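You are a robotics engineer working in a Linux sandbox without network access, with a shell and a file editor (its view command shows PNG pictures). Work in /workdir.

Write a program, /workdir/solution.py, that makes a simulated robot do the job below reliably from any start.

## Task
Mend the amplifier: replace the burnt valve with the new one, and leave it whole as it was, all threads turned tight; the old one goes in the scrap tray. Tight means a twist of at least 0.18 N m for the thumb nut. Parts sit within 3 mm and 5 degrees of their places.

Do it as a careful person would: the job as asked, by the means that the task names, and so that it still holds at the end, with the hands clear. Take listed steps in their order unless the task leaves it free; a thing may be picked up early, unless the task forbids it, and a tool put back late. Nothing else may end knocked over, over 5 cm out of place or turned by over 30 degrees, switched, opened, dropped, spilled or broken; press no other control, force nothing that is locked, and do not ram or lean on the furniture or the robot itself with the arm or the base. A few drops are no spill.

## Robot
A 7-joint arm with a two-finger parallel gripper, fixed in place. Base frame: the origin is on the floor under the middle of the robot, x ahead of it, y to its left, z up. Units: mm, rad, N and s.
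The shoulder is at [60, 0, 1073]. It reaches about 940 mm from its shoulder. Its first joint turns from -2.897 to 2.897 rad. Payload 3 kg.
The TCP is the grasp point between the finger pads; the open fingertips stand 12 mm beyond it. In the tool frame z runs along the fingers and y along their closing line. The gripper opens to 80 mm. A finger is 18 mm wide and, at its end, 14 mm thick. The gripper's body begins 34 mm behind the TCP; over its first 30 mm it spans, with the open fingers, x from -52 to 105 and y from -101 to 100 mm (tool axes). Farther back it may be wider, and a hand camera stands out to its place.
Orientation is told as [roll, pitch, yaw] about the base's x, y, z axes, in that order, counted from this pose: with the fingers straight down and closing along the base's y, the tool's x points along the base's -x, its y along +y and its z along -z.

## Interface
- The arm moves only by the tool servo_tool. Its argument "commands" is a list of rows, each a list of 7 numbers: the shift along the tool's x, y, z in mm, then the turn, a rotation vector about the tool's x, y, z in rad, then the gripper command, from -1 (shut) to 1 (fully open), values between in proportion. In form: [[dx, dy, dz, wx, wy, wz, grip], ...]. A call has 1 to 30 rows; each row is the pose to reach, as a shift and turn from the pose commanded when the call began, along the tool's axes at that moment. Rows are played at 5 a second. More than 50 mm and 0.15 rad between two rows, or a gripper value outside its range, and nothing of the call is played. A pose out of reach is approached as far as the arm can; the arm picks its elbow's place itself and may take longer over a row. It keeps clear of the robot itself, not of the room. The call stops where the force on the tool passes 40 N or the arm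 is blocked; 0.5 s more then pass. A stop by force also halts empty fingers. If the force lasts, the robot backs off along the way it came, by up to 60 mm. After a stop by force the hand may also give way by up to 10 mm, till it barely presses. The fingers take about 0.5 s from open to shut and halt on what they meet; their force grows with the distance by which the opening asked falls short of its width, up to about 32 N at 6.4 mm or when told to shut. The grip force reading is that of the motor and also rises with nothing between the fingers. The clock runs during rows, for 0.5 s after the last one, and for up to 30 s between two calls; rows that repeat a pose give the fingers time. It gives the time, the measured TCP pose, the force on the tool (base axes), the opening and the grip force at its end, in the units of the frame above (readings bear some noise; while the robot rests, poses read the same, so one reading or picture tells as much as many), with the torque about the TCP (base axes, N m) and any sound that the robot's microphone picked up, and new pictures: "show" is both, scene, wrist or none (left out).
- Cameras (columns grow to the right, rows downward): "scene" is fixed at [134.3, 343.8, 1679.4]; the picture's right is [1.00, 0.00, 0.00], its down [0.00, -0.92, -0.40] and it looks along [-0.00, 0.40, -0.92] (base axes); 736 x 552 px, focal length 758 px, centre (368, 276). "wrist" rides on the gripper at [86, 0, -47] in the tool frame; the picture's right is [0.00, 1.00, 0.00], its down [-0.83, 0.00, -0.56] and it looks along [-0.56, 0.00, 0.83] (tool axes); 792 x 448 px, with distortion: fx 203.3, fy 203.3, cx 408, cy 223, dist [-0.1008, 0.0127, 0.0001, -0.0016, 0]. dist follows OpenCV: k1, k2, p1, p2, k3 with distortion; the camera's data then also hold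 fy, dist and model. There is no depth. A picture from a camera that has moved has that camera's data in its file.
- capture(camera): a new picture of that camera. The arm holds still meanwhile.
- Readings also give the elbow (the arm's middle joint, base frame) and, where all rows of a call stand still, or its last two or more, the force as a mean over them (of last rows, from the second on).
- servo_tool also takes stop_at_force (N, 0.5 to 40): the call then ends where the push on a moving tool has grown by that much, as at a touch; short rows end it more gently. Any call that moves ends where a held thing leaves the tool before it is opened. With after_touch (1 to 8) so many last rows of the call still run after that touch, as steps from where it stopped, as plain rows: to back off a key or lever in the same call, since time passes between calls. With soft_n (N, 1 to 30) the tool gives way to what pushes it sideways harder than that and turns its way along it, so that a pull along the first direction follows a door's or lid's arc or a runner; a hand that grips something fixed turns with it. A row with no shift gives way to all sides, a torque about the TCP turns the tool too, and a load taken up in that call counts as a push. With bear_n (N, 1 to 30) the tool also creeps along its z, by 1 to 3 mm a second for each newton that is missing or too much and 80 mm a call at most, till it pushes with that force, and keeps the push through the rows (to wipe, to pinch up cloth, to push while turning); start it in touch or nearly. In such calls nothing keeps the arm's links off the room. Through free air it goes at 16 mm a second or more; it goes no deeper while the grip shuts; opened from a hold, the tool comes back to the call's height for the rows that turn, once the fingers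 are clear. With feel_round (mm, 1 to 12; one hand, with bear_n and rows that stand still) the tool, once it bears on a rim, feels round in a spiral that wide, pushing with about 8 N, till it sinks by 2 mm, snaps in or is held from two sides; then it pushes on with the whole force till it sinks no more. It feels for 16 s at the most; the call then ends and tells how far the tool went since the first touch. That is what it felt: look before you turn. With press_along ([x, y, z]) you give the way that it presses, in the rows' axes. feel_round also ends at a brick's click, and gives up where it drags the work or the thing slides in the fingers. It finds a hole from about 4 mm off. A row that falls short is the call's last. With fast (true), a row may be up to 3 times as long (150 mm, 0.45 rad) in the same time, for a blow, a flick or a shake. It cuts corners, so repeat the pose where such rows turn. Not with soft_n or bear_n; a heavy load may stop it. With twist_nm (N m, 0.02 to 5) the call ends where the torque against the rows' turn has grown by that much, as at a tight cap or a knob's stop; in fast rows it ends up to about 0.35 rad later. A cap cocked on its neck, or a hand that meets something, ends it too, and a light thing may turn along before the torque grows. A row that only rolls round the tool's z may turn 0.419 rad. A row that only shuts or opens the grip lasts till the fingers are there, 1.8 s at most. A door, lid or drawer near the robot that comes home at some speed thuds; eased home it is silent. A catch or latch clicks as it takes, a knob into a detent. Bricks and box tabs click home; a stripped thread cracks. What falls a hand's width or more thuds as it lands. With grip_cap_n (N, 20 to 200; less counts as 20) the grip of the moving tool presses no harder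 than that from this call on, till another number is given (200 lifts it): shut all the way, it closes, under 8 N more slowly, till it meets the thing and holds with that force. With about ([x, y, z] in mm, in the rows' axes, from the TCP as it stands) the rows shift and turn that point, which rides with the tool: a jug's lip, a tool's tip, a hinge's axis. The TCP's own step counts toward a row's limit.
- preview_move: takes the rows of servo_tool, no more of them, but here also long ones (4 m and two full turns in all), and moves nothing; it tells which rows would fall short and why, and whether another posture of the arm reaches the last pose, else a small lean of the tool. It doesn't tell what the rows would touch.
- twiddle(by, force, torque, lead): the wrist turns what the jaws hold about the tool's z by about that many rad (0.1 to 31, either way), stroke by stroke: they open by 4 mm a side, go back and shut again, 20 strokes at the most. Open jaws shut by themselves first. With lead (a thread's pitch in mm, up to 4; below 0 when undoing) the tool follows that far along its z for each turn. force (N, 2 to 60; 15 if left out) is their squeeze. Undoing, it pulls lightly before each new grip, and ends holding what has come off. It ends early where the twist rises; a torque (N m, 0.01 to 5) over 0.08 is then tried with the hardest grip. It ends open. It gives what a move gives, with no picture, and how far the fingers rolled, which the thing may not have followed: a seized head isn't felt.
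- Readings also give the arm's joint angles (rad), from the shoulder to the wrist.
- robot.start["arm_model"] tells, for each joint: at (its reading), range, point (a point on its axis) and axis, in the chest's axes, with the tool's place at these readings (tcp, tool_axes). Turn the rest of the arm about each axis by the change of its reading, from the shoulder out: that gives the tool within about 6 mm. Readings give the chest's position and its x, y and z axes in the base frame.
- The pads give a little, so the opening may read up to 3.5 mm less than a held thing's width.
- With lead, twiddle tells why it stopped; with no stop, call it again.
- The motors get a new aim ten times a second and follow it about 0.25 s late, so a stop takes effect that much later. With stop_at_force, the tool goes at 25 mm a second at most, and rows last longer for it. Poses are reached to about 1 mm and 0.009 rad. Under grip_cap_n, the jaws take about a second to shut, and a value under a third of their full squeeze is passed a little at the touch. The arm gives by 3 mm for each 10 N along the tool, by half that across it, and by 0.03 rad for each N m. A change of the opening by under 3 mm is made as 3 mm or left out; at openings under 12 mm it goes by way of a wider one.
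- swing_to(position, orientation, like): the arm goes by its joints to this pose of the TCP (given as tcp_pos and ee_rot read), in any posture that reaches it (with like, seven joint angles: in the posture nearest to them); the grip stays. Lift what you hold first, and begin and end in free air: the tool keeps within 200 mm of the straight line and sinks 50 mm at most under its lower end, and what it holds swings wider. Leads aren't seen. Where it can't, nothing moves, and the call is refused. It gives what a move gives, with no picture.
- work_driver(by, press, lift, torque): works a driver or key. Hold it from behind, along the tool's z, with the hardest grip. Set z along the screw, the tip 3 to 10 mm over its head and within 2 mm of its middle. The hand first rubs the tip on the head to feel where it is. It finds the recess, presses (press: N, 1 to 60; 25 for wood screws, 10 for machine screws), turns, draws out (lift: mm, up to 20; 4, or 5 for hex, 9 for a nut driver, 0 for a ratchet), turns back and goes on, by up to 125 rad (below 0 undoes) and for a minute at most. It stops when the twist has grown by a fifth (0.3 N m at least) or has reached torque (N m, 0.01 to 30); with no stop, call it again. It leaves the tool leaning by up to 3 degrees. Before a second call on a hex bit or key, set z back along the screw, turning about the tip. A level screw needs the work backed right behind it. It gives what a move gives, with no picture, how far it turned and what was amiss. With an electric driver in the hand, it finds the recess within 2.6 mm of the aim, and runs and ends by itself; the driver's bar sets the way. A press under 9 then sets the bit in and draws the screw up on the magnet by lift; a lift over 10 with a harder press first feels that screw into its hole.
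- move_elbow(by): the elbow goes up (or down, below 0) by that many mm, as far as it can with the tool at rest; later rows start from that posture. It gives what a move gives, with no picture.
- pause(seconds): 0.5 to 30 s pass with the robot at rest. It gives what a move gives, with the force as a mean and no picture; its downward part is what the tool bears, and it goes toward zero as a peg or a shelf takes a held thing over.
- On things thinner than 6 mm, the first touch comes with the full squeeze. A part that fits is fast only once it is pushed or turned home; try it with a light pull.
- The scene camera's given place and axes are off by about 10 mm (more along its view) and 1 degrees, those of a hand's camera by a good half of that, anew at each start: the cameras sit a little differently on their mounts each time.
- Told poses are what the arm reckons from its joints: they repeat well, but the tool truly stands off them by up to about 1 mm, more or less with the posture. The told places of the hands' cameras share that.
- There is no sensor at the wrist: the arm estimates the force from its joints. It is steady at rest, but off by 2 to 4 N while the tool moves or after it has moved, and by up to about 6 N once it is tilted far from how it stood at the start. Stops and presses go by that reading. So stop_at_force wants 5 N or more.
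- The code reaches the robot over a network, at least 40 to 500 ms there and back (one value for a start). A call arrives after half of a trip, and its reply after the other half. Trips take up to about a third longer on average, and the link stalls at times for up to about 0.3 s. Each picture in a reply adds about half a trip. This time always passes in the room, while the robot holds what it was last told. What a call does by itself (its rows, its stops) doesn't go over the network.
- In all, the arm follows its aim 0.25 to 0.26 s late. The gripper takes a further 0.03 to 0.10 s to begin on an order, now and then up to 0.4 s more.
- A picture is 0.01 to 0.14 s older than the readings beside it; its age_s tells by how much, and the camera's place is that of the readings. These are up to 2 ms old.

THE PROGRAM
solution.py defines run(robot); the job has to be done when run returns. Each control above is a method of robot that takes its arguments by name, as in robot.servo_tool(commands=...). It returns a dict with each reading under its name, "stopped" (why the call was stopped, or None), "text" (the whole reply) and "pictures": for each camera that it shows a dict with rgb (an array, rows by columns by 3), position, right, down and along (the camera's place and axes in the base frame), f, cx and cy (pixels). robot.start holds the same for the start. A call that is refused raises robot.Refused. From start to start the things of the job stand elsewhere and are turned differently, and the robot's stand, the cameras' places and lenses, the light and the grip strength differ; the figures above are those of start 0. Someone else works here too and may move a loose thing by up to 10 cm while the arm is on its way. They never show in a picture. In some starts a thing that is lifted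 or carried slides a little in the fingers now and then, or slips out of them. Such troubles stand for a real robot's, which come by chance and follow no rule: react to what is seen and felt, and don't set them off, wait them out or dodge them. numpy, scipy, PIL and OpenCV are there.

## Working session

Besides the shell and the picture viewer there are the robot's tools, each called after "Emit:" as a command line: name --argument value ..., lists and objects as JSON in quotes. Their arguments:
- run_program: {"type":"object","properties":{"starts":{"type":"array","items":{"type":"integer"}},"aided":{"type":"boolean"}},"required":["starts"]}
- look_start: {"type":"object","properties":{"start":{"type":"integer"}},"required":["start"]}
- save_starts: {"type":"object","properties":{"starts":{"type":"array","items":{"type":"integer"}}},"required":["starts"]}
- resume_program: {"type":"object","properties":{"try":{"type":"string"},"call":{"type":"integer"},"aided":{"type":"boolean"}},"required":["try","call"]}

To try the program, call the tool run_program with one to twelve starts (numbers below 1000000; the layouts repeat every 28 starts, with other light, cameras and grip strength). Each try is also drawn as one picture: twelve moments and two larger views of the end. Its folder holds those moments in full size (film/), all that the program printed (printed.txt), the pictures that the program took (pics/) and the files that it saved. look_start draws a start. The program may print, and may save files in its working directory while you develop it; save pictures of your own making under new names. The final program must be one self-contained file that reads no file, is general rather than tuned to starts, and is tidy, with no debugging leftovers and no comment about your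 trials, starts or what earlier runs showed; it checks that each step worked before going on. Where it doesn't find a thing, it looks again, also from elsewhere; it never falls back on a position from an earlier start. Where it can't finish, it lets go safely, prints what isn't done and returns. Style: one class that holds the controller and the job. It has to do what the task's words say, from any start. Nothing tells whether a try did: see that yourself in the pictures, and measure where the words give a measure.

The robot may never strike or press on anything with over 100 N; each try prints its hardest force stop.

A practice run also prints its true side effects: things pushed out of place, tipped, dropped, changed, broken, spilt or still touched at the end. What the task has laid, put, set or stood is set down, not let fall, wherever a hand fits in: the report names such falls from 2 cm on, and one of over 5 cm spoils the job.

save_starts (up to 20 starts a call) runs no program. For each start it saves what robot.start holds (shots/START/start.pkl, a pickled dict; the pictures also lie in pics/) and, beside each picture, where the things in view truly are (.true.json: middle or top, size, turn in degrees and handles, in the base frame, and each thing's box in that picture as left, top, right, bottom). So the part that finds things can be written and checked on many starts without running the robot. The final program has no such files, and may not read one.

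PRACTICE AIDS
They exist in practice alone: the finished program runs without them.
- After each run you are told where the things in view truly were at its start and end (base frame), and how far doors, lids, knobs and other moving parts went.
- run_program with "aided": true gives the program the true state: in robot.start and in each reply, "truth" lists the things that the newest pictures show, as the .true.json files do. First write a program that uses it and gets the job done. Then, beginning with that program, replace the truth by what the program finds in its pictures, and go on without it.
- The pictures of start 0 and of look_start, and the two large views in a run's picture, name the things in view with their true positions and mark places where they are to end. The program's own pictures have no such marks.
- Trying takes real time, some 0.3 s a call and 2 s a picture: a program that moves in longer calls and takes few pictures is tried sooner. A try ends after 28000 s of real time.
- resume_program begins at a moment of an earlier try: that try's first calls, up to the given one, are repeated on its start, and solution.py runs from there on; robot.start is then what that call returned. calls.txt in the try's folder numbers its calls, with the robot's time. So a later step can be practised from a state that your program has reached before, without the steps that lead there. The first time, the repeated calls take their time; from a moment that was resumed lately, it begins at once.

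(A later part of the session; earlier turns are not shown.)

Emit:
run_program --starts '[29,30,37,40,41,45,46,47,50,51,52,55]' --aided true

```text
start 29: the program ran to its end; ended at 1035 s after 457 calls; force stops 0; side effects: none; picture: runs/023_start29/film.png
truly, at the start (base frame, mm): valve cage middle [174.0, 612.0, 844.0], turned -45.0 degrees; rectifier middle [148.0, 638.0, 828.0], turned -45.0 degrees; new valve middle [309.0, 369.0, 755.0], turned 44.0 degrees; thumb nut middle [174.0, 612.0, 898.0], turned -45.0 degrees; burnt valve middle [199.0, 587.0, 833.0], turned -45.0 degrees; scrap top [387.0, 465.0, 744.0], turned -45.0 degrees; amplifier chassis middle [198.0, 637.0, 821.0], turned -45.0 degrees
truly, at the end (base frame, mm): valve cage middle [173.0, 612.0, 844.0], turned -45.0 degrees; rectifier middle [148.0, 638.0, 828.0], turned -45.0 degrees; new valve middle [199.0, 588.0, 833.0], turned 20.0 degrees; thumb nut middle [174.0, 612.0, 898.0], turned 74.0 degrees; burnt valve middle [390.0, 454.0, 759.0], turned -132.0 degrees; scrap top [387.0, 465.0, 744.0], turned -45.0 degrees; amplifier chassis middle [198.0, 636.0, 821.0], turned -45.0 degrees; leaflet middle [456.0, 675.0, 873.0], turned -46.0 degrees; scrap tray middle [387.0, 465.0, 755.0], turned -45.0 degrees; valve holder middle [255.0, 356.0, 749.0], turned -62.0 degrees
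                                                                                                                                                                                                                                                                                                                                                                                                                                                                                                                                                                                                                                                                                                                                                                                                                                                                                                                                                                                                                                                                                                                                                                                                                                                                                                                                                                                                                                                                                                                                                                                                                                                                                                                                                                                                                                                                                                                                                                                                                                                                                                                                                                                                                                            
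SUMMARY ['39:MOVED thumb nut 38 [174. 612. 908.] -> 39 [174. 612. 933.] -33.0 0', '117:MOVED new valve 116 [309. 369. 755.] -> 117 [307. 367. 755.] 43.0 92', '117:MOVED valve holder 116 [257. 359. 749.] -> 117 [255. 356. 749.] -62.0 0', '118:TROUBLE the new valve slipped out of the fingers', '387:TROUBLE the nut does not come tight'] done 7

start 30: the program ran to its end; ended at 940 s after 365 calls; force stops 0; side effects: none; picture: runs/023_start30/film.png
truly, at the start (base frame, mm): valve cage middle [90.0, 656.0, 844.0], turned 0.0 degrees; rectifier middle [54.0, 656.0, 828.0], turned 0.0 degrees; new valve middle [172.0, 548.0, 755.0], turned 173.0 degrees; thumb nut middle [90.0, 656.0, 898.0], turned 0.0 degrees; burnt valve middle [126.0, 656.0, 833.0], turned 0.0 degrees; scrap top [345.0, 703.0, 744.0], turned 0.0 degrees
truly, at the end (base frame, mm): valve cage middle [89.0, 655.0, 844.0], turned 0.0 degrees; rectifier middle [54.0, 656.0, 828.0], turned 0.0 degrees; new valve middle [126.0, 655.0, 833.0], turned -77.0 degrees; thumb nut middle [90.0, 656.0, 898.0], turned 132.0 degrees; burnt valve middle [354.0, 703.0, 759.0], turned -87.0 degrees; scrap top [345.0, 703.0, 744.0], turned 0.0 degrees; amplifier chassis middle [90.0, 690.0, 821.0], turned 0.0 degrees; valve holder middle [310.0, 558.0, 749.0], turned 0.0 degrees; leaflet middle [198.0, 952.0, 873.0], turned -16.0 degrees; scrap tray middle [345.0, 703.0, 755.0], turned 0.0 degrees
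                                                                                                                                                                                                                                                                                                                                                                                                                                                                                                                                                                                                                                                                                                                                                                                                                                                                                                                                                                                                                                                                                                                                                                                                                                                                                                                                                                                                                                                                                                                                                                                                                                                                                                                                                                                                                                                                                                                                                                                                                                                                                                                                                                                                                                                                                                                                                                                                                            
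SUMMARY ['41:MOVED thumb nut 40 [ 90. 656. 908.] -> 41 [ 90. 656. 933.] 23.0 0', '110:MOVED burnt valve 109 [354. 708. 759.] -> 110 [354. 703. 759.] -87.0 92'] done 7

start 37: the program ran to its end; ended at 885 s after 289 calls; force stops 0; side effects: none; picture: runs/023_start37/film.png
truly, at the start (base frame, mm): valve cage middle [542.0, -103.0, 844.0], turned -135.0 degrees; rectifier middle [567.0, -78.0, 828.0], turned -135.0 degrees; new valve middle [338.0, -167.0, 755.0], turned 155.0 degrees; thumb nut middle [542.0, -103.0, 898.0], turned -135.0 degrees; burnt valve middle [516.0, -129.0, 833.0], turned -135.0 degrees; scrap top [394.0, -317.0, 744.0], turned -135.0 degrees
truly, at the end (base frame, mm): valve cage middle [542.0, -103.0, 844.0], turned -135.0 degrees; rectifier middle [567.0, -78.0, 828.0], turned -135.0 degrees; new valve middle [517.0, -129.0, 833.0], turned -159.0 degrees; thumb nut middle [542.0, -103.0, 898.0], turned -176.0 degrees; burnt valve middle [386.0, -324.0, 759.0], turned 139.0 degrees; scrap top [395.0, -317.0, 744.0], turned -135.0 degrees; amplifier chassis middle [566.0, -128.0, 821.0], turned -135.0 degrees; valve holder middle [302.0, -124.0, 749.0], turned -131.0 degrees; leaflet middle [697.0, -382.0, 873.0], turned -123.0 degrees; scrap tray middle [395.0, -317.0, 755.0], turned -135.0 degrees
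                                                                                                                                                                                                                                                                                                                                                                                                                                                                                                                                                                                                                                                                                                                                                                                                                                                                                                                                                                                                                                                                                                                                                                                                                                                                                                                                                                                                                                                                                                                                                                                                                                                                                                                                                                                                                                                                                                                                                                                                                                                                                                                                                                                                                                                                                                                                                                                                               
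SUMMARY ['38:MOVED thumb nut 37 [ 542. -103.  908.] -> 38 [ 541. -103.  932.] 37.0 0', '121:MOVED valve holder 120 [ 305. -126.  749.] -> 121 [ 302. -124.  749.] -131.0 0'] done 7

start 40: the program ran to its end; ended at 537 s after 139 calls; force stops 0; side effects: none; picture: runs/023_start40/film.png
truly, at the start (base frame, mm): valve cage middle [506.0, -209.0, 844.0], turned -135.0 degrees; rectifier middle [532.0, -184.0, 828.0], turned -135.0 degrees; new valve middle [453.0, -134.0, 755.0], turned -28.0 degrees; thumb nut middle [506.0, -209.0, 898.0], turned -135.0 degrees; burnt valve middle [481.0, -235.0, 833.0], turned -135.0 degrees; scrap top [359.0, -423.0, 744.0], turned -135.0 degrees; scrap tray middle [359.0, -423.0, 755.0], turned -135.0 degrees; valve holder middle [281.0, -296.0, 749.0], turned -135.0 degrees; machine head middle [72.0, -464.0, 764.0], turned -143.0 degrees; amplifier chassis middle [531.0, -234.0, 821.0], turned -135.0 degrees
truly, at the end (base frame, mm): valve cage middle [497.0, -24.0, 786.0], turned 135.0 degrees; rectifier middle [532.0, -184.0, 828.0], turned -135.0 degrees; new valve middle [453.0, -134.0, 755.0], turned -28.0 degrees; thumb nut middle [145.0, -377.0, 748.0], turned 106.0 degrees; burnt valve middle [356.0, -434.0, 759.0], turned 144.0 degrees; scrap top [359.0, -423.0, 744.0], turned -135.0 degrees; valve holder middle [281.0, -296.0, 749.0], turned -135.0 degrees; scrap tray middle [359.0, -423.0, 755.0], turned -135.0 degrees; machine head middle [72.0, -464.0, 764.0], turned -143.0 degrees; machine head middle [21.0, -515.0, 764.0], turned -130.0 degrees; amplifier chassis middle [531.0, -234.0, 821.0], turned -135.0 degrees; machine head middle [-25.0, -561.0, 764.0], turned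 -139.0 degrees; leaflet middle [675.0, -487.0, 873.0], turned -145.0 degrees
                                                                                                                                                                                                                                                                                                                                                                                                                                                                                                                                                                                                                                                                                                                                                                                                                                                                                                                                                                                                                                                                                                                                                                                                                                                                                                                                                                                                                                                                                                                                                                                                                                                                                                                                                                                                                                                                                                                                                                                                                                                                                                                                                                                                                                                                                                                 
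SUMMARY ['38:MOVED thumb nut 37 [ 506. -209.  908.] -> 38 [ 506. -209.  933.] 43.0 1', '113:TROUBLE the fingers have no room round the new valve', '123:TROUBLE the fingers have no room round the new valve', '133:TROUBLE the fingers have no room round the new valve'] done 4

start 41: the program ran to its end; ended at 2272 s after 726 calls; force stops 0; side effects: none; picture: runs/023_start41/film.png
truly, at the start (base frame, mm): valve cage middle [103.0, 683.0, 844.0], turned -45.0 degrees; rectifier middle [78.0, 709.0, 828.0], turned -45.0 degrees; new valve middle [181.0, 455.0, 755.0], turned 149.0 degrees; thumb nut middle [103.0, 683.0, 898.0], turned -45.0 degrees; burnt valve middle [129.0, 658.0, 833.0], turned -45.0 degrees; scrap top [317.0, 536.0, 744.0], turned -45.0 degrees; valve holder middle [227.0, 424.0, 749.0], turned -32.0 degrees
truly, at the end (base frame, mm): valve cage middle [103.0, 683.0, 844.0], turned -45.0 degrees; rectifier middle [78.0, 708.0, 828.0], turned -45.0 degrees; new valve middle [129.0, 658.0, 833.0], turned -156.0 degrees; thumb nut middle [103.0, 683.0, 898.0], turned 77.0 degrees; burnt valve middle [317.0, 520.0, 759.0], turned -136.0 degrees; scrap top [317.0, 536.0, 744.0], turned -45.0 degrees; valve holder middle [224.0, 425.0, 749.0], turned -34.0 degrees; scrap tray middle [317.0, 536.0, 755.0], turned -45.0 degrees; machine head middle [358.0, 249.0, 764.0], turned -53.0 degrees; machine head middle [409.0, 197.0, 764.0], turned -40.0 degrees; amplifier chassis middle [128.0, 707.0, 821.0], turned -45.0 degrees; machine head middle [455.0, 152.0, 764.0], turned -49.0 degrees; leaflet middle [461.0, 817.0, 873.0], turned -53.0 degrees
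                                                                                                                                                                                                                                                                                                                                                                                                                                                                                                                                                                                                                                                                                                                                                                                                                                                                                                                                                                                                                                                                                                                                                                                                                                                                                                                                                                                                                                                                                                                                                                                                                                                                                                                                                                                                                                                                                                                                                                            
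SUMMARY ['36:MOVED thumb nut 35 [103. 683. 908.] -> 36 [103. 683. 933.] 154.0 0', "40:held thing left the tool; the commanded pose is now the measured one ['heard: thud'] [183.4, 519.0, 918.0] 0.0", '40:TROUBLE the nut slipped out of the fingers', '128:MOVED burnt valve 127 [321. 524. 759.] -> 128 [317. 520. 759.] -136.0 92', '143:MOVED valve holder 142 [227. 423. 749.] -> 143 [223. 425. 749.] -34.0 0', '146:TROUBLE the new valve slipped out of the fingers', '413:TROUBLE the nut does not come tight', '570:TROUBLE the nut does not come tight', '720:TROUBLE the nut does not come tight'] done 6

start 45: the program ran to its end; ended at 903 s after 323 calls; force stops 0; side effects: none; picture: runs/023_start45/film.png
truly, at the start (base frame, mm): valve cage middle [310.0, -556.0, 844.0], turned 180.0 degrees; rectifier middle [346.0, -556.0, 828.0], turned -180.0 degrees; new valve middle [89.0, -559.0, 755.0], turned 133.0 degrees; thumb nut middle [310.0, -556.0, 898.0], turned -180.0 degrees; burnt valve middle [274.0, -556.0, 833.0], turned -180.0 degrees; scrap top [232.0, -432.0, 744.0], turned -2.0 degrees; valve holder middle [90.0, -458.0, 749.0], turned 180.0 degrees; scrap tray middle [232.0, -432.0, 755.0], turned -2.0 degrees
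truly, at the end (base frame, mm): valve cage middle [309.0, -555.0, 844.0], turned -179.0 degrees; rectifier middle [346.0, -555.0, 828.0], turned -180.0 degrees; new valve middle [274.0, -556.0, 833.0], turned 85.0 degrees; thumb nut middle [310.0, -555.0, 898.0], turned 0.0 degrees; burnt valve middle [218.0, -432.0, 759.0], turned 65.0 degrees; scrap top [232.0, -432.0, 744.0], turned -2.0 degrees; amplifier chassis middle [310.0, -590.0, 821.0], turned -180.0 degrees; scrap tray middle [232.0, -432.0, 755.0], turned -2.0 degrees; valve holder middle [90.0, -458.0, 749.0], turned 180.0 degrees; leaflet middle [184.0, -877.0, 873.0], turned 173.0 degrees
                                                                                                                                                                                                                                                                                                                                                                                                                                                                                                                                                                                                                                                                                                                                                                                                                                                                                                                                                                                                                                                                                                                                                                                                                                                                                                                                                                                                                                                                                                                                                                                                                                                                                                                                                                                                     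                                                                                                                                                                                                                                                                                                   
SUMMARY ['45:MOVED thumb nut 44 [ 310. -555.  907.] -> 45 [ 310. -555.  930.] -110.0 0', '118:MOVED burnt valve 117 [ 216. -436.  759.] -> 118 [ 218. -432.  759.] 65.0 92', '224:MOVED thumb nut 223 [ -25. -422.  748.] -> 224 [ -64. -395.  748.] -88.0 0', '225:MOVED thumb nut 224 [ -64. -395.  748.] -> 225 [ -78. -386.  748.] -88.0 0', '225:TROUBLE the nut is no longer where it was', '226:MOVED thumb nut 225 [ -78. -386.  748.] -> 226 [ -89. -378.  748.] -89.0 0'] done 7

start 46: the program ran to its end; ended at 946 s after 477 calls; force stops 1, the hardest at 40 N; side effects: none; picture: runs/023_start46/film.png
truly, at the start (base frame, mm): valve cage middle [606.0, 260.0, 844.0], turned -90.0 degrees; rectifier middle [606.0, 296.0, 828.0], turned -90.0 degrees; new valve middle [420.0, 11.0, 755.0], turned 65.0 degrees; thumb nut middle [606.0, 260.0, 898.0], turned -90.0 degrees; burnt valve middle [606.0, 224.0, 833.0], turned -90.0 degrees; scrap top [653.0, 5.0, 744.0], turned -90.0 degrees
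truly, at the end (base frame, mm): valve cage middle [606.0, 261.0, 844.0], turned -89.0 degrees; rectifier middle [606.0, 296.0, 828.0], turned -90.0 degrees; new valve middle [606.0, 225.0, 833.0], turned -122.0 degrees; thumb nut middle [606.0, 260.0, 898.0], turned -133.0 degrees; burnt valve middle [650.0, -4.0, 759.0], turned -178.0 degrees; scrap top [653.0, 5.0, 744.0], turned -90.0 degrees; amplifier chassis middle [640.0, 260.0, 821.0], turned -90.0 degrees; leaflet middle [863.0, 213.0, 873.0], turned -92.0 degrees; valve holder middle [508.0, 40.0, 749.0], turned -90.0 degrees; scrap tray middle [653.0, 5.0, 755.0], turned -90.0 degrees
                                                                                                                                                                                                                                                                                                                                                                                                                                                                                                                                                                                                                                                                                                                                                                                                                                                                                                                                                                                                                                                                                                                                                                                                                                                                                                                                                                                                                                                                                                                                                                                                                                                                                                                                                                                                              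                                                                                                                                                                                                                                                                                                                                                                                                                                                                                                                                                                 
SUMMARY ['36:MOVED thumb nut 35 [606. 260. 908.] -> 36 [606. 260. 933.] 130.0 0', '106:MOVED burnt valve 105 [658.  -4. 759.] -> 106 [650.  -4. 759.] -178.0 92', '337:TROUBLE the nut does not come tight'] done 7

start 47: the program ran to its end; ended at 947 s after 374 calls; force stops 0; side effects: none; picture: runs/023_start47/film.png
truly, at the start (base frame, mm): valve cage middle [139.0, 648.0, 844.0], turned -45.0 degrees; rectifier middle [113.0, 673.0, 828.0], turned -45.0 degrees; new valve middle [302.0, 329.0, 755.0], turned 164.0 degrees; thumb nut middle [139.0, 648.0, 898.0], turned -45.0 degrees; burnt valve middle [164.0, 622.0, 833.0], turned -45.0 degrees; scrap top [352.0, 501.0, 744.0], turned -45.0 degrees
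truly, at the end (base frame, mm): valve cage middle [139.0, 647.0, 844.0], turned -45.0 degrees; rectifier middle [113.0, 673.0, 828.0], turned -45.0 degrees; new valve middle [165.0, 623.0, 833.0], turned -125.0 degrees; thumb nut middle [139.0, 648.0, 898.0], turned 87.0 degrees; burnt valve middle [356.0, 489.0, 759.0], turned -136.0 degrees; scrap top [352.0, 501.0, 744.0], turned -45.0 degrees; amplifier chassis middle [163.0, 672.0, 821.0], turned -45.0 degrees; scrap tray middle [352.0, 501.0, 755.0], turned -45.0 degrees; valve holder middle [269.0, 372.0, 749.0], turned -19.0 degrees; leaflet middle [474.0, 827.0, 873.0], turned -44.0 degrees
                                                                                                                                                                                                                                                                                                                                                                                                                                                                                                                                                                                                                                                                                                                                                                                                                                                                                                                                                                                                                                                                                                                                                                                                                                                                                                                                                                                                                                                                                                                                                                                                                                                                                                                                                                                                          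                                                                                                                                                                                                                                                                                                                                                                                                                                                                            
SUMMARY ['43:MOVED thumb nut 42 [139. 647. 907.] -> 43 [139. 647. 933.] -29.0 0', '136:TROUBLE the new valve was not found', '158:TROUBLE the new valve was not found', '241:MOVED valve cage 240 [-46. 640. 786.] -> 241 [ 19. 609. 786.] 42.0 0', '243:TROUBLE the cage is no longer where it was'] done 7

start 50: the program ran to its end; ended at 939 s after 505 calls; force stops 0; side effects: va nut is still touched; picture: runs/023_start50/film.png
truly, at the start (base frame, mm): valve cage middle [506.0, 260.0, 844.0], turned -90.0 degrees; rectifier middle [506.0, 296.0, 828.0], turned -90.0 degrees; new valve middle [356.0, 12.0, 755.0], turned 113.0 degrees; thumb nut middle [506.0, 260.0, 898.0], turned -90.0 degrees; burnt valve middle [506.0, 224.0, 833.0], turned -90.0 degrees; scrap top [553.0, 5.0, 744.0], turned -90.0 degrees; valve holder middle [421.0, -30.0, 749.0], turned -118.0 degrees; scrap tray middle [553.0, 5.0, 755.0], turned -90.0 degrees; amplifier chassis middle [540.0, 260.0, 821.0], turned -90.0 degrees; machine head middle [379.0, -227.0, 764.0], turned -98.0 degrees
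truly, at the end (base frame, mm): valve cage middle [505.0, 260.0, 844.0], turned -90.0 degrees; rectifier middle [506.0, 296.0, 828.0], turned -90.0 degrees; new valve middle [506.0, 224.0, 833.0], turned -69.0 degrees; thumb nut middle [462.0, -30.0, 983.0], turned -2.0 degrees; burnt valve middle [552.0, -9.0, 759.0], turned -177.0 degrees; scrap top [553.0, 5.0, 744.0], turned -90.0 degrees; valve holder middle [421.0, -30.0, 749.0], turned -118.0 degrees; scrap tray middle [553.0, 5.0, 755.0], turned -90.0 degrees; machine head middle [379.0, -227.0, 764.0], turned -98.0 degrees; machine head middle [379.0, -300.0, 764.0], turned -85.0 degrees; amplifier chassis middle [540.0, 260.0, 821.0], turned -90.0 degrees; leaflet middle [801.0, 106.0, 873.0], turned -96.0 degrees; machine head middle [379.0, -364.0, 764.0], turned -94.0 degrees
                                                                                                                                                                                                                                                                                                                                                                                                                                                                                                                                                                                                                                                                                                                                                                                                                                                                                                                                                                                                                                                                                                                                                                                                                                                                                                                                                                                                                                                                                                                                                                                                         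                                                                                                                                                                                                                                                                                                                                                                                                                                                                                                                                                                                                                                                         
SUMMARY ['40:MOVED thumb nut 39 [506. 261. 908.] -> 40 [506. 260. 932.] 142.0 0', '220:TROUBLE the nut slipped out of the fingers', '239:MOVED thumb nut 238 [ 382. -116.  750.] -> 239 [ 380. -116.  752.] -178.0 56', '365:TROUBLE the nut does not go over the stud', '500:TROUBLE the nut does not go over the stud'] done 6

start 51: the program ran to its end; ended at 615 s after 199 calls; force stops 0; side effects: none; picture: runs/023_start51/film.png
truly, at the start (base frame, mm): valve cage middle [556.0, 410.0, 844.0], turned -90.0 degrees; rectifier middle [556.0, 446.0, 828.0], turned -90.0 degrees; new valve middle [580.0, 108.0, 755.0], turned 158.0 degrees; thumb nut middle [556.0, 410.0, 898.0], turned -90.0 degrees; burnt valve middle [556.0, 374.0, 833.0], turned -90.0 degrees; scrap top [675.0, 91.0, 744.0], turned -95.0 degrees; machine head middle [429.0, -77.0, 764.0], turned -98.0 degrees; valve holder middle [533.0, 137.0, 749.0], turned -95.0 degrees; machine head middle [429.0, -150.0, 764.0], turned -85.0 degrees
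truly, at the end (base frame, mm): valve cage middle [441.0, 175.0, 786.0], turned -90.0 degrees; rectifier middle [556.0, 446.0, 828.0], turned -90.0 degrees; new valve middle [580.0, 108.0, 755.0], turned 158.0 degrees; thumb nut middle [420.0, 35.0, 748.0], turned 120.0 degrees; burnt valve middle [656.0, 82.0, 759.0], turned 176.0 degrees; scrap top [675.0, 91.0, 744.0], turned -95.0 degrees; valve holder middle [533.0, 137.0, 749.0], turned -95.0 degrees; scrap tray middle [675.0, 91.0, 755.0], turned -95.0 degrees; machine head middle [429.0, -77.0, 764.0], turned -98.0 degrees; machine head middle [429.0, -150.0, 764.0], turned -85.0 degrees; amplifier chassis middle [590.0, 410.0, 821.0], turned -90.0 degrees; machine head middle [429.0, -214.0, 764.0], turned -94.0 degrees; leaflet middle [907.0, 261.0, 873.0], turned -95.0 degrees
                                                                                                                                                                                                                                                                                                                                                                                                                                                                                                                                                                                                                                                                                                                                                                                                                                                                                                                                                                                                                                                                                                                                                                                                                                                                                                                                                                                                                                                                                                                                                                                                          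                                                                                                                                                                                                                                                                                                                                                                                                                                                                                                                                                                                                                                                                                                                                                               
SUMMARY ['37:MOVED thumb nut 36 [556. 410. 908.] -> 37 [556. 410. 934.] 107.0 0', '139:TROUBLE the new valve was not found', '165:TROUBLE the new valve was not found', '193:TROUBLE the new valve was not found'] done 4

start 52: the program ran to its end; ended at 840 s after 288 calls; force stops 0; side effects: none; picture: runs/023_start52/film.png
truly, at the start (base frame, mm): valve cage middle [456.0, 510.0, 844.0], turned -90.0 degrees; rectifier middle [456.0, 546.0, 828.0], turned -90.0 degrees; new valve middle [288.0, 380.0, 755.0], turned 177.0 degrees; thumb nut middle [456.0, 510.0, 898.0], turned -90.0 degrees; burnt valve middle [456.0, 474.0, 833.0], turned -90.0 degrees; scrap top [503.0, 255.0, 744.0], turned -90.0 degrees
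truly, at the end (base frame, mm): valve cage middle [455.0, 510.0, 844.0], turned -90.0 degrees; rectifier middle [456.0, 546.0, 828.0], turned -90.0 degrees; new valve middle [456.0, 474.0, 833.0], turned 167.0 degrees; thumb nut middle [456.0, 510.0, 898.0], turned 21.0 degrees; burnt valve middle [503.0, 244.0, 759.0], turned -180.0 degrees; scrap top [503.0, 255.0, 744.0], turned -90.0 degrees; amplifier chassis middle [490.0, 510.0, 821.0], turned -90.0 degrees; leaflet middle [720.0, 394.0, 873.0], turned -82.0 degrees; valve holder middle [358.0, 290.0, 749.0], turned -90.0 degrees; scrap tray middle [503.0, 255.0, 755.0], turned -90.0 degrees
                                                                                                                                                                                                                                                                                                                                                                                                                                                                                                                                                                                                                                                                                                                                                                                                                                                                                                                                                                                                                                                                                                                                                                                                                                                                                                                                                                                                                                                                                                                                                                                                                                                                                                                                                                                                           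                                                                                                                                                                                                                                                                                                                                                                                                                                                                                                                                                                                                               
SUMMARY ['34:MOVED thumb nut 33 [456. 510. 908.] -> 34 [456. 510. 933.] -61.0 0', '102:MOVED burnt valve 101 [496. 244. 759.] -> 102 [503. 244. 759.] -180.0 92'] done 7

start 55: the program ran to its end; ended at 1043 s after 551 calls; force stops 0; side effects: none; picture: runs/023_start55/film.png
truly, at the start (base frame, mm): valve cage middle [174.0, 683.0, 844.0], turned -45.0 degrees; rectifier middle [148.0, 709.0, 828.0], turned -45.0 degrees; new valve middle [118.0, 547.0, 755.0], turned -64.0 degrees; thumb nut middle [174.0, 683.0, 898.0], turned -45.0 degrees; burnt valve middle [199.0, 658.0, 833.0], turned -45.0 degrees; scrap top [387.0, 536.0, 744.0], turned -45.0 degrees
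truly, at the end (base frame, mm): valve cage middle [174.0, 683.0, 844.0], turned -45.0 degrees; rectifier middle [148.0, 708.0, 828.0], turned -45.0 degrees; new valve middle [199.0, 658.0, 833.0], turned -62.0 degrees; thumb nut middle [174.0, 683.0, 898.0], turned 71.0 degrees; burnt valve middle [394.0, 527.0, 759.0], turned -131.0 degrees; scrap top [387.0, 536.0, 744.0], turned -45.0 degrees; valve holder middle [260.0, 458.0, 749.0], turned -45.0 degrees; scrap tray middle [387.0, 536.0, 755.0], turned -45.0 degrees; machine head middle [429.0, 249.0, 764.0], turned -53.0 degrees; machine head middle [480.0, 197.0, 764.0], turned -40.0 degrees; amplifier chassis middle [198.0, 707.0, 821.0], turned -45.0 degrees; leaflet middle [475.0, 802.0, 873.0], turned -45.0 degrees; machine head middle [526.0, 152.0, 764.0], turned -49.0 degrees
                                                                                                                                                                                                                                                                                                                                                                                                                                                                                                                                                                                                                                                                                                                                                                                                                                                                                                                                                                                                                                                                                                                                                                                                                                                                                                                                                                                                                                                                                                                                                                                                        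                                                                                                                                                                                                                                                                                                                                                                                                                                                                                                                                                                                                                                    
SUMMARY ['38:MOVED thumb nut 37 [174. 683. 908.] -> 38 [174. 683. 932.] -31.0 0', "231:held thing left the tool; the commanded pose is now the measured one ['heard: thud'] [341.9, 319.1, 958.2] 0.0", '231:TROUBLE the nut slipped out of the fingers', '399:TROUBLE the nut does not come tight', '545:TROUBLE the nut does not come tight'] done 6
```

```bash
cd /workdir && wc -l dev/p1.py dev/p2.py dev/p3.py dev/wrap.py && cat dev/p1.py
```

```text
  222 dev/p1.py
  126 dev/p2.py
  839 dev/p3.py
  103 dev/wrap.py
 1290 total
"""Replaces the amplifier's burnt valve.

Units are mm, rad and N. Poses are 4 x 4 matrices. Once the amplifier is found, all work is done in
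its frame: the origin is on the bench under the stud, x to the right, y to the back and z up.
"""
import itertools
import math
from types import SimpleNamespace

import cv2
import numpy as np
from numpy.linalg import inv, norm
from scipy.ndimage import uniform_filter1d
from scipy.spatial.transform import Rotation

DARK, YELLOW, RED, WOOD, BEIGE = (-1 / 3, -1 / 3, -1 / 3), (.5, .5, -1), (1, -.5, -.5), (1, 0, -1), (.5, .5, -.7)


def shift(x=0., y=0., z=0.):
    pose = np.eye(4)
    pose[:3, 3] = x, y, z
    return pose


def turn(x=0., y=0., z=0.):
    pose = np.eye(4)
    pose[:3, :3] = cv2.Rodrigues(np.array([x, y, z], float))[0]
    return pose


def motion(six):
    return shift(*six[:3]) @ turn(*six[3:6])


def rotvec(pose):
    return Rotation.from_matrix(pose[:3, :3]).as_rotvec()


def carry(pose, points):
    return np.asarray(points, float) @ pose[:3, :3].T + pose[:3, 3]


def block(x, y, z, pose=np.eye(4)):
    """A box with the given extents along the axes of a pose."""
    low, high = np.sort(np.array([x, y, z], float)).T
    return SimpleNamespace(pose=pose @ shift(*(low + high) / 2), half=(high - low) / 2)


def placed(pose, blocks):
    return [SimpleNamespace(pose=pose @ b.pose, half=b.half) for b in blocks]


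def corners(box):
    return carry(box.pose, box.half * list(itertools.product((-1, 1), repeat=3)))


def lathe(*profile):
    """The vertices of a round solid, from (radius, height) pairs."""
    angle = np.linspace(0, 2 * math.pi, 48, endpoint=False)
    return np.vstack([np.c_[r * np.cos(angle), r * np.sin(angle), np.full(48, z)] for r, z in profile])


def hidden(points, blocks, margin):
    """Which points, given in a camera's frame, lie behind one of the boxes."""
    covered = np.zeros(len(points), bool)
    for box in blocks:
        back = inv(box.pose)
        eye = back[:3, 3]
        ray = carry(back, points) - eye + 1e-9
        near, far = (-box.half - margin - eye) / ray, (box.half + margin - eye) / ray
        enter, leave = np.minimum(near, far).max(1), np.maximum(near, far).min(1)
        covered |= (enter < leave) & (leave > 0) & (enter < 1 - 4 * (margin + 1) / norm(ray, axis=1))
    return covered


def project(view, points):
    """The pixels of points given in the camera's frame."""
    k1, k2, p1, p2, k3 = view.dist
    x, y = (points[:, :2] / np.maximum(points[:, 2:], 1)).T
    r = x * x + y * y
    gain = 1 + r * (k1 + r * (k2 + r * k3))
    bent = np.c_[x * gain + 2 * p1 * x * y + p2 * (r + 2 * x * x), y * gain + p1 * (r + 2 * y * y) + 2 * p2 * x * y]
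    return bent * view.focal + view.centre


def in_frame(view, pixels):
    return ((pixels > 2) & (pixels < np.array(view.rgb.shape[1::-1]) - 3)).all(-1)


def colours(view, pixels):
    """The colours at an array (rows, columns, 2) of pixel positions."""
    return cv2.remap(view.rgb, pixels.astype(np.float32), None, cv2.INTER_LINEAR, borderMode=cv2.BORDER_REPLICATE)


def outline(view, pose, solid):
    """Points along the silhouette of a convex solid, with their pixels and outward normals."""
    seen = carry(pose, solid)
    flat = seen[:, :2] / np.maximum(seen[:, 2:], 1) * view.focal
    ring = cv2.convexHull(flat.astype(np.float32), returnPoints=False).ravel()
    ring = np.r_[ring, ring[0]]
    run = np.r_[0, np.cumsum(norm(np.diff(project(view, seen[ring]).clip(-500, 1500), axis=0), axis=1))]
    stations = np.linspace(0, run[-1], int(np.clip(run[-1] / 2, 12, 300)), endpoint=False)
    points, ahead = (np.stack([np.interp(stations + step, run, axis) for axis in solid[ring].T], 1) for step in (0, .3))
    pixels = project(view, carry(pose, points))
    tangent = project(view, carry(pose, ahead)) - pixels
    return points, pixels, tangent[:, ::-1] * [1, -1] / (norm(tangent, axis=1, keepdims=True) + 1e-9)


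def find_edges(view, pixels, normals, tint, reach):
    """How far along each normal the nearest strong edge lies, and its contrast.

    The tint weighs red, green and blue so that the inside scores higher than the outside;
    without one, any change of colour counts.
    """
    steps = np.arange(-reach - 1.5, reach + 1.6, .5)
    profile = colours(view, pixels[:, None] + normals[:, None] * steps[:, None])
    profile = uniform_filter1d(profile, 3, axis=0, mode='wrap')
    drop = profile[:, :-4] + profile[:, 1:-3] - profile[:, 3:-1] - profile[:, 4:]
    response = norm(drop, axis=2) / 3.5 if tint is None else drop @ np.array(tint) / 2
    level = uniform_filter1d(profile.max(2), 5, axis=1)[:, 2:-2] + 20 if tint == DARK else 1
    steps = steps[2:-2]
    peak = (response[:, 1:-1] >= response[:, :-2]) & (response[:, 1:-1] >= response[:, 2:])
    score = peak * np.sqrt((response / level)[:, 1:-1].clip(0)) * np.exp(-.5 * (steps[1:-1] / reach) ** 2)
    rows, best = np.arange(len(pixels)), score.argmax(1) + 1
    before, top, after = (response[rows, best + k] for k in (-1, 0, 1))
    offset = steps[best] + .25 * np.clip((after - before) / (2 * top - before - after + 1e-6), -1, 1)
    return offset, top * (score.max(1) > 0)


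def fit_outlines(views, pose_in, faces, spread, reaches, blockers=()):
    """Adjusts parameters till a model's outlines lie on the edges in the views.

    pose_in(x, view) is the model's pose in the view's camera frame, faces are (solid, tint) pairs,
    spread is how far each parameter is expected from 0 and reaches are the search ranges in pixels.
    Returns the parameters and the share of the visible outline that lies on an edge.
    """
    spread = np.array(spread, float)
    x = np.zeros(len(spread))
    for reach in reaches:
        marks = []
        for view in views:
            pose = pose_in(x, view)
            for solid, tint in faces:
                points, pixels, normals = outline(view, pose, solid)
                offset, contrast = find_edges(view, pixels, normals, tint, reach)
                seen = carry(pose, points)
                free = in_frame(view, pixels) & (seen[:, 2] > 5) & ~hidden(seen, view.hand, 3)
                free &= ~hidden(seen, placed(pose, blockers), 1)
                goal = (pixels * normals).sum(1) + offset
                marks.append((view, points[free], normals[free], goal[free], ((contrast[free] - 3) / 12).clip(0, 1)))
        weight = np.concatenate([mark[4] for mark in marks])
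        if weight.sum() < 8:
            return x, 0.

        def misses(trial):
            poses = {id(view): pose_in(trial, view) for view in views}
            return np.concatenate([(project(view, carry(poses[id(view)], points)) * normals).sum(1) - goal
                                   for view, points, normals, goal, _ in marks])

        for _ in range(4):
            miss = misses(x)
            slope = np.stack([(misses(x + step) - miss) * 100 for step in np.diag(spread) / 100], 1)
            trust = weight / (1 + (miss / (reach / 4)) ** 2)
            x = x - spread * np.linalg.solve((slope.T * trust) @ slope + np.eye(len(x)),
                                             slope.T @ (trust * miss) + x / spread)
    return x, float(np.mean((abs(miss) < 1) & (weight > .2)))


def ground_plan(view, height, area, cell):
    """The picture laid on a level plane, the plane's points, and which of them the camera sees."""
    x, y = np.meshgrid(np.arange(*area[0], cell), np.arange(*area[1], cell))
    points = np.stack([x, y, np.full(x.shape, height)], -1)
    seen = carry(view.eye, points.reshape(-1, 3))
    pixels = project(view, seen)
    valid = in_frame(view, pixels) & (seen[:, 2] > 5) & ~hidden(seen, view.hand, 3)
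    return colours(view, pixels.reshape(*x.shape, 2)), points, valid.reshape(x.shape)


def shade(rgb, tint):
    """One value per pixel: the darkness, or how strongly the tint's colour shows."""
    if tint == DARK:
        return -np.log(2 * rgb.max(-1) - rgb.min(-1) + 20)
    if tint == RED:
        return (rgb[..., 0] - 1.9 * rgb[..., 1]).clip(0) / (rgb.max(-1) + 25)
    return (np.minimum(rgb[..., 0], 1.3 * rgb[..., 1]) - 1.15 * rgb[..., 2]).clip(0) / (rgb.max(-1) + 25)


def slopes(image):
    return np.nan_to_num(np.stack(np.gradient(image), -1))


def match_plan(image, valid, patches, yaws, cell, noise):
    """Scores a pattern of (x range, y range, value) patches at every cell of a plan, by its values and
    by the direction of its edges. Returns the best score and its yaw for each cell."""
    def correlate(a, b):
        return cv2.filter2D(a.astype(np.float32), -1, b.astype(np.float32), borderType=cv2.BORDER_CONSTANT)

    size = int(max(math.hypot(max(map(abs, x)), max(map(abs, y))) for x, y, _ in patches) / cell) + 1
    grid = np.mgrid[-size:size + 1, -size:size + 1] * cell
    edges = slopes(np.where(valid, image, np.nan))
    edges /= norm(edges, axis=2, keepdims=True) + noise / 3
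    image = (image - np.median(image[valid])).clip(-noise) * valid
    scores = []
    for yaw in yaws:
        u, v = grid[1] * math.cos(yaw) + grid[0] * math.sin(yaw), grid[0] * math.cos(yaw) - grid[1] * math.sin(yaw)
        pattern = np.full(u.shape, np.nan)
        for (x0, x1), (y0, y1), value in patches:
            pattern[(u >= x0) & (u <= x1) & (v >= y0) & (v <= y1)] = value
        share, rim = np.isfinite(pattern) / np.isfinite(pattern).sum(), slopes(pattern)
        rim /= norm(rim, axis=2, keepdims=True) + .05
        pattern = np.nan_to_num((pattern - np.nanmean(pattern)) / np.nanstd(pattern))
        variance = correlate(image ** 2, share) - correlate(image, share) ** 2
        values = correlate(image, share * pattern) / np.sqrt(variance.clip(0) + noise ** 2)
        directions = sum(correlate(edges[..., k], rim[..., k]) for k in (0, 1)) / norm(rim, axis=2).sum()
        scores.append(np.sqrt(values.clip(0) * directions.clip(0)) * valid)
    return np.max(scores, 0), np.asarray(yaws)[np.argmax(scores, 0)]


def peaks(score, count, least):
    """The cells of the highest separate maxima."""
    rows, columns = np.nonzero((score >= cv2.dilate(score, np.ones((15, 15), np.uint8))) & (score > least))
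    return [(rows[k], columns[k]) for k in np.argsort(-score[rows, columns])[:count]]
```

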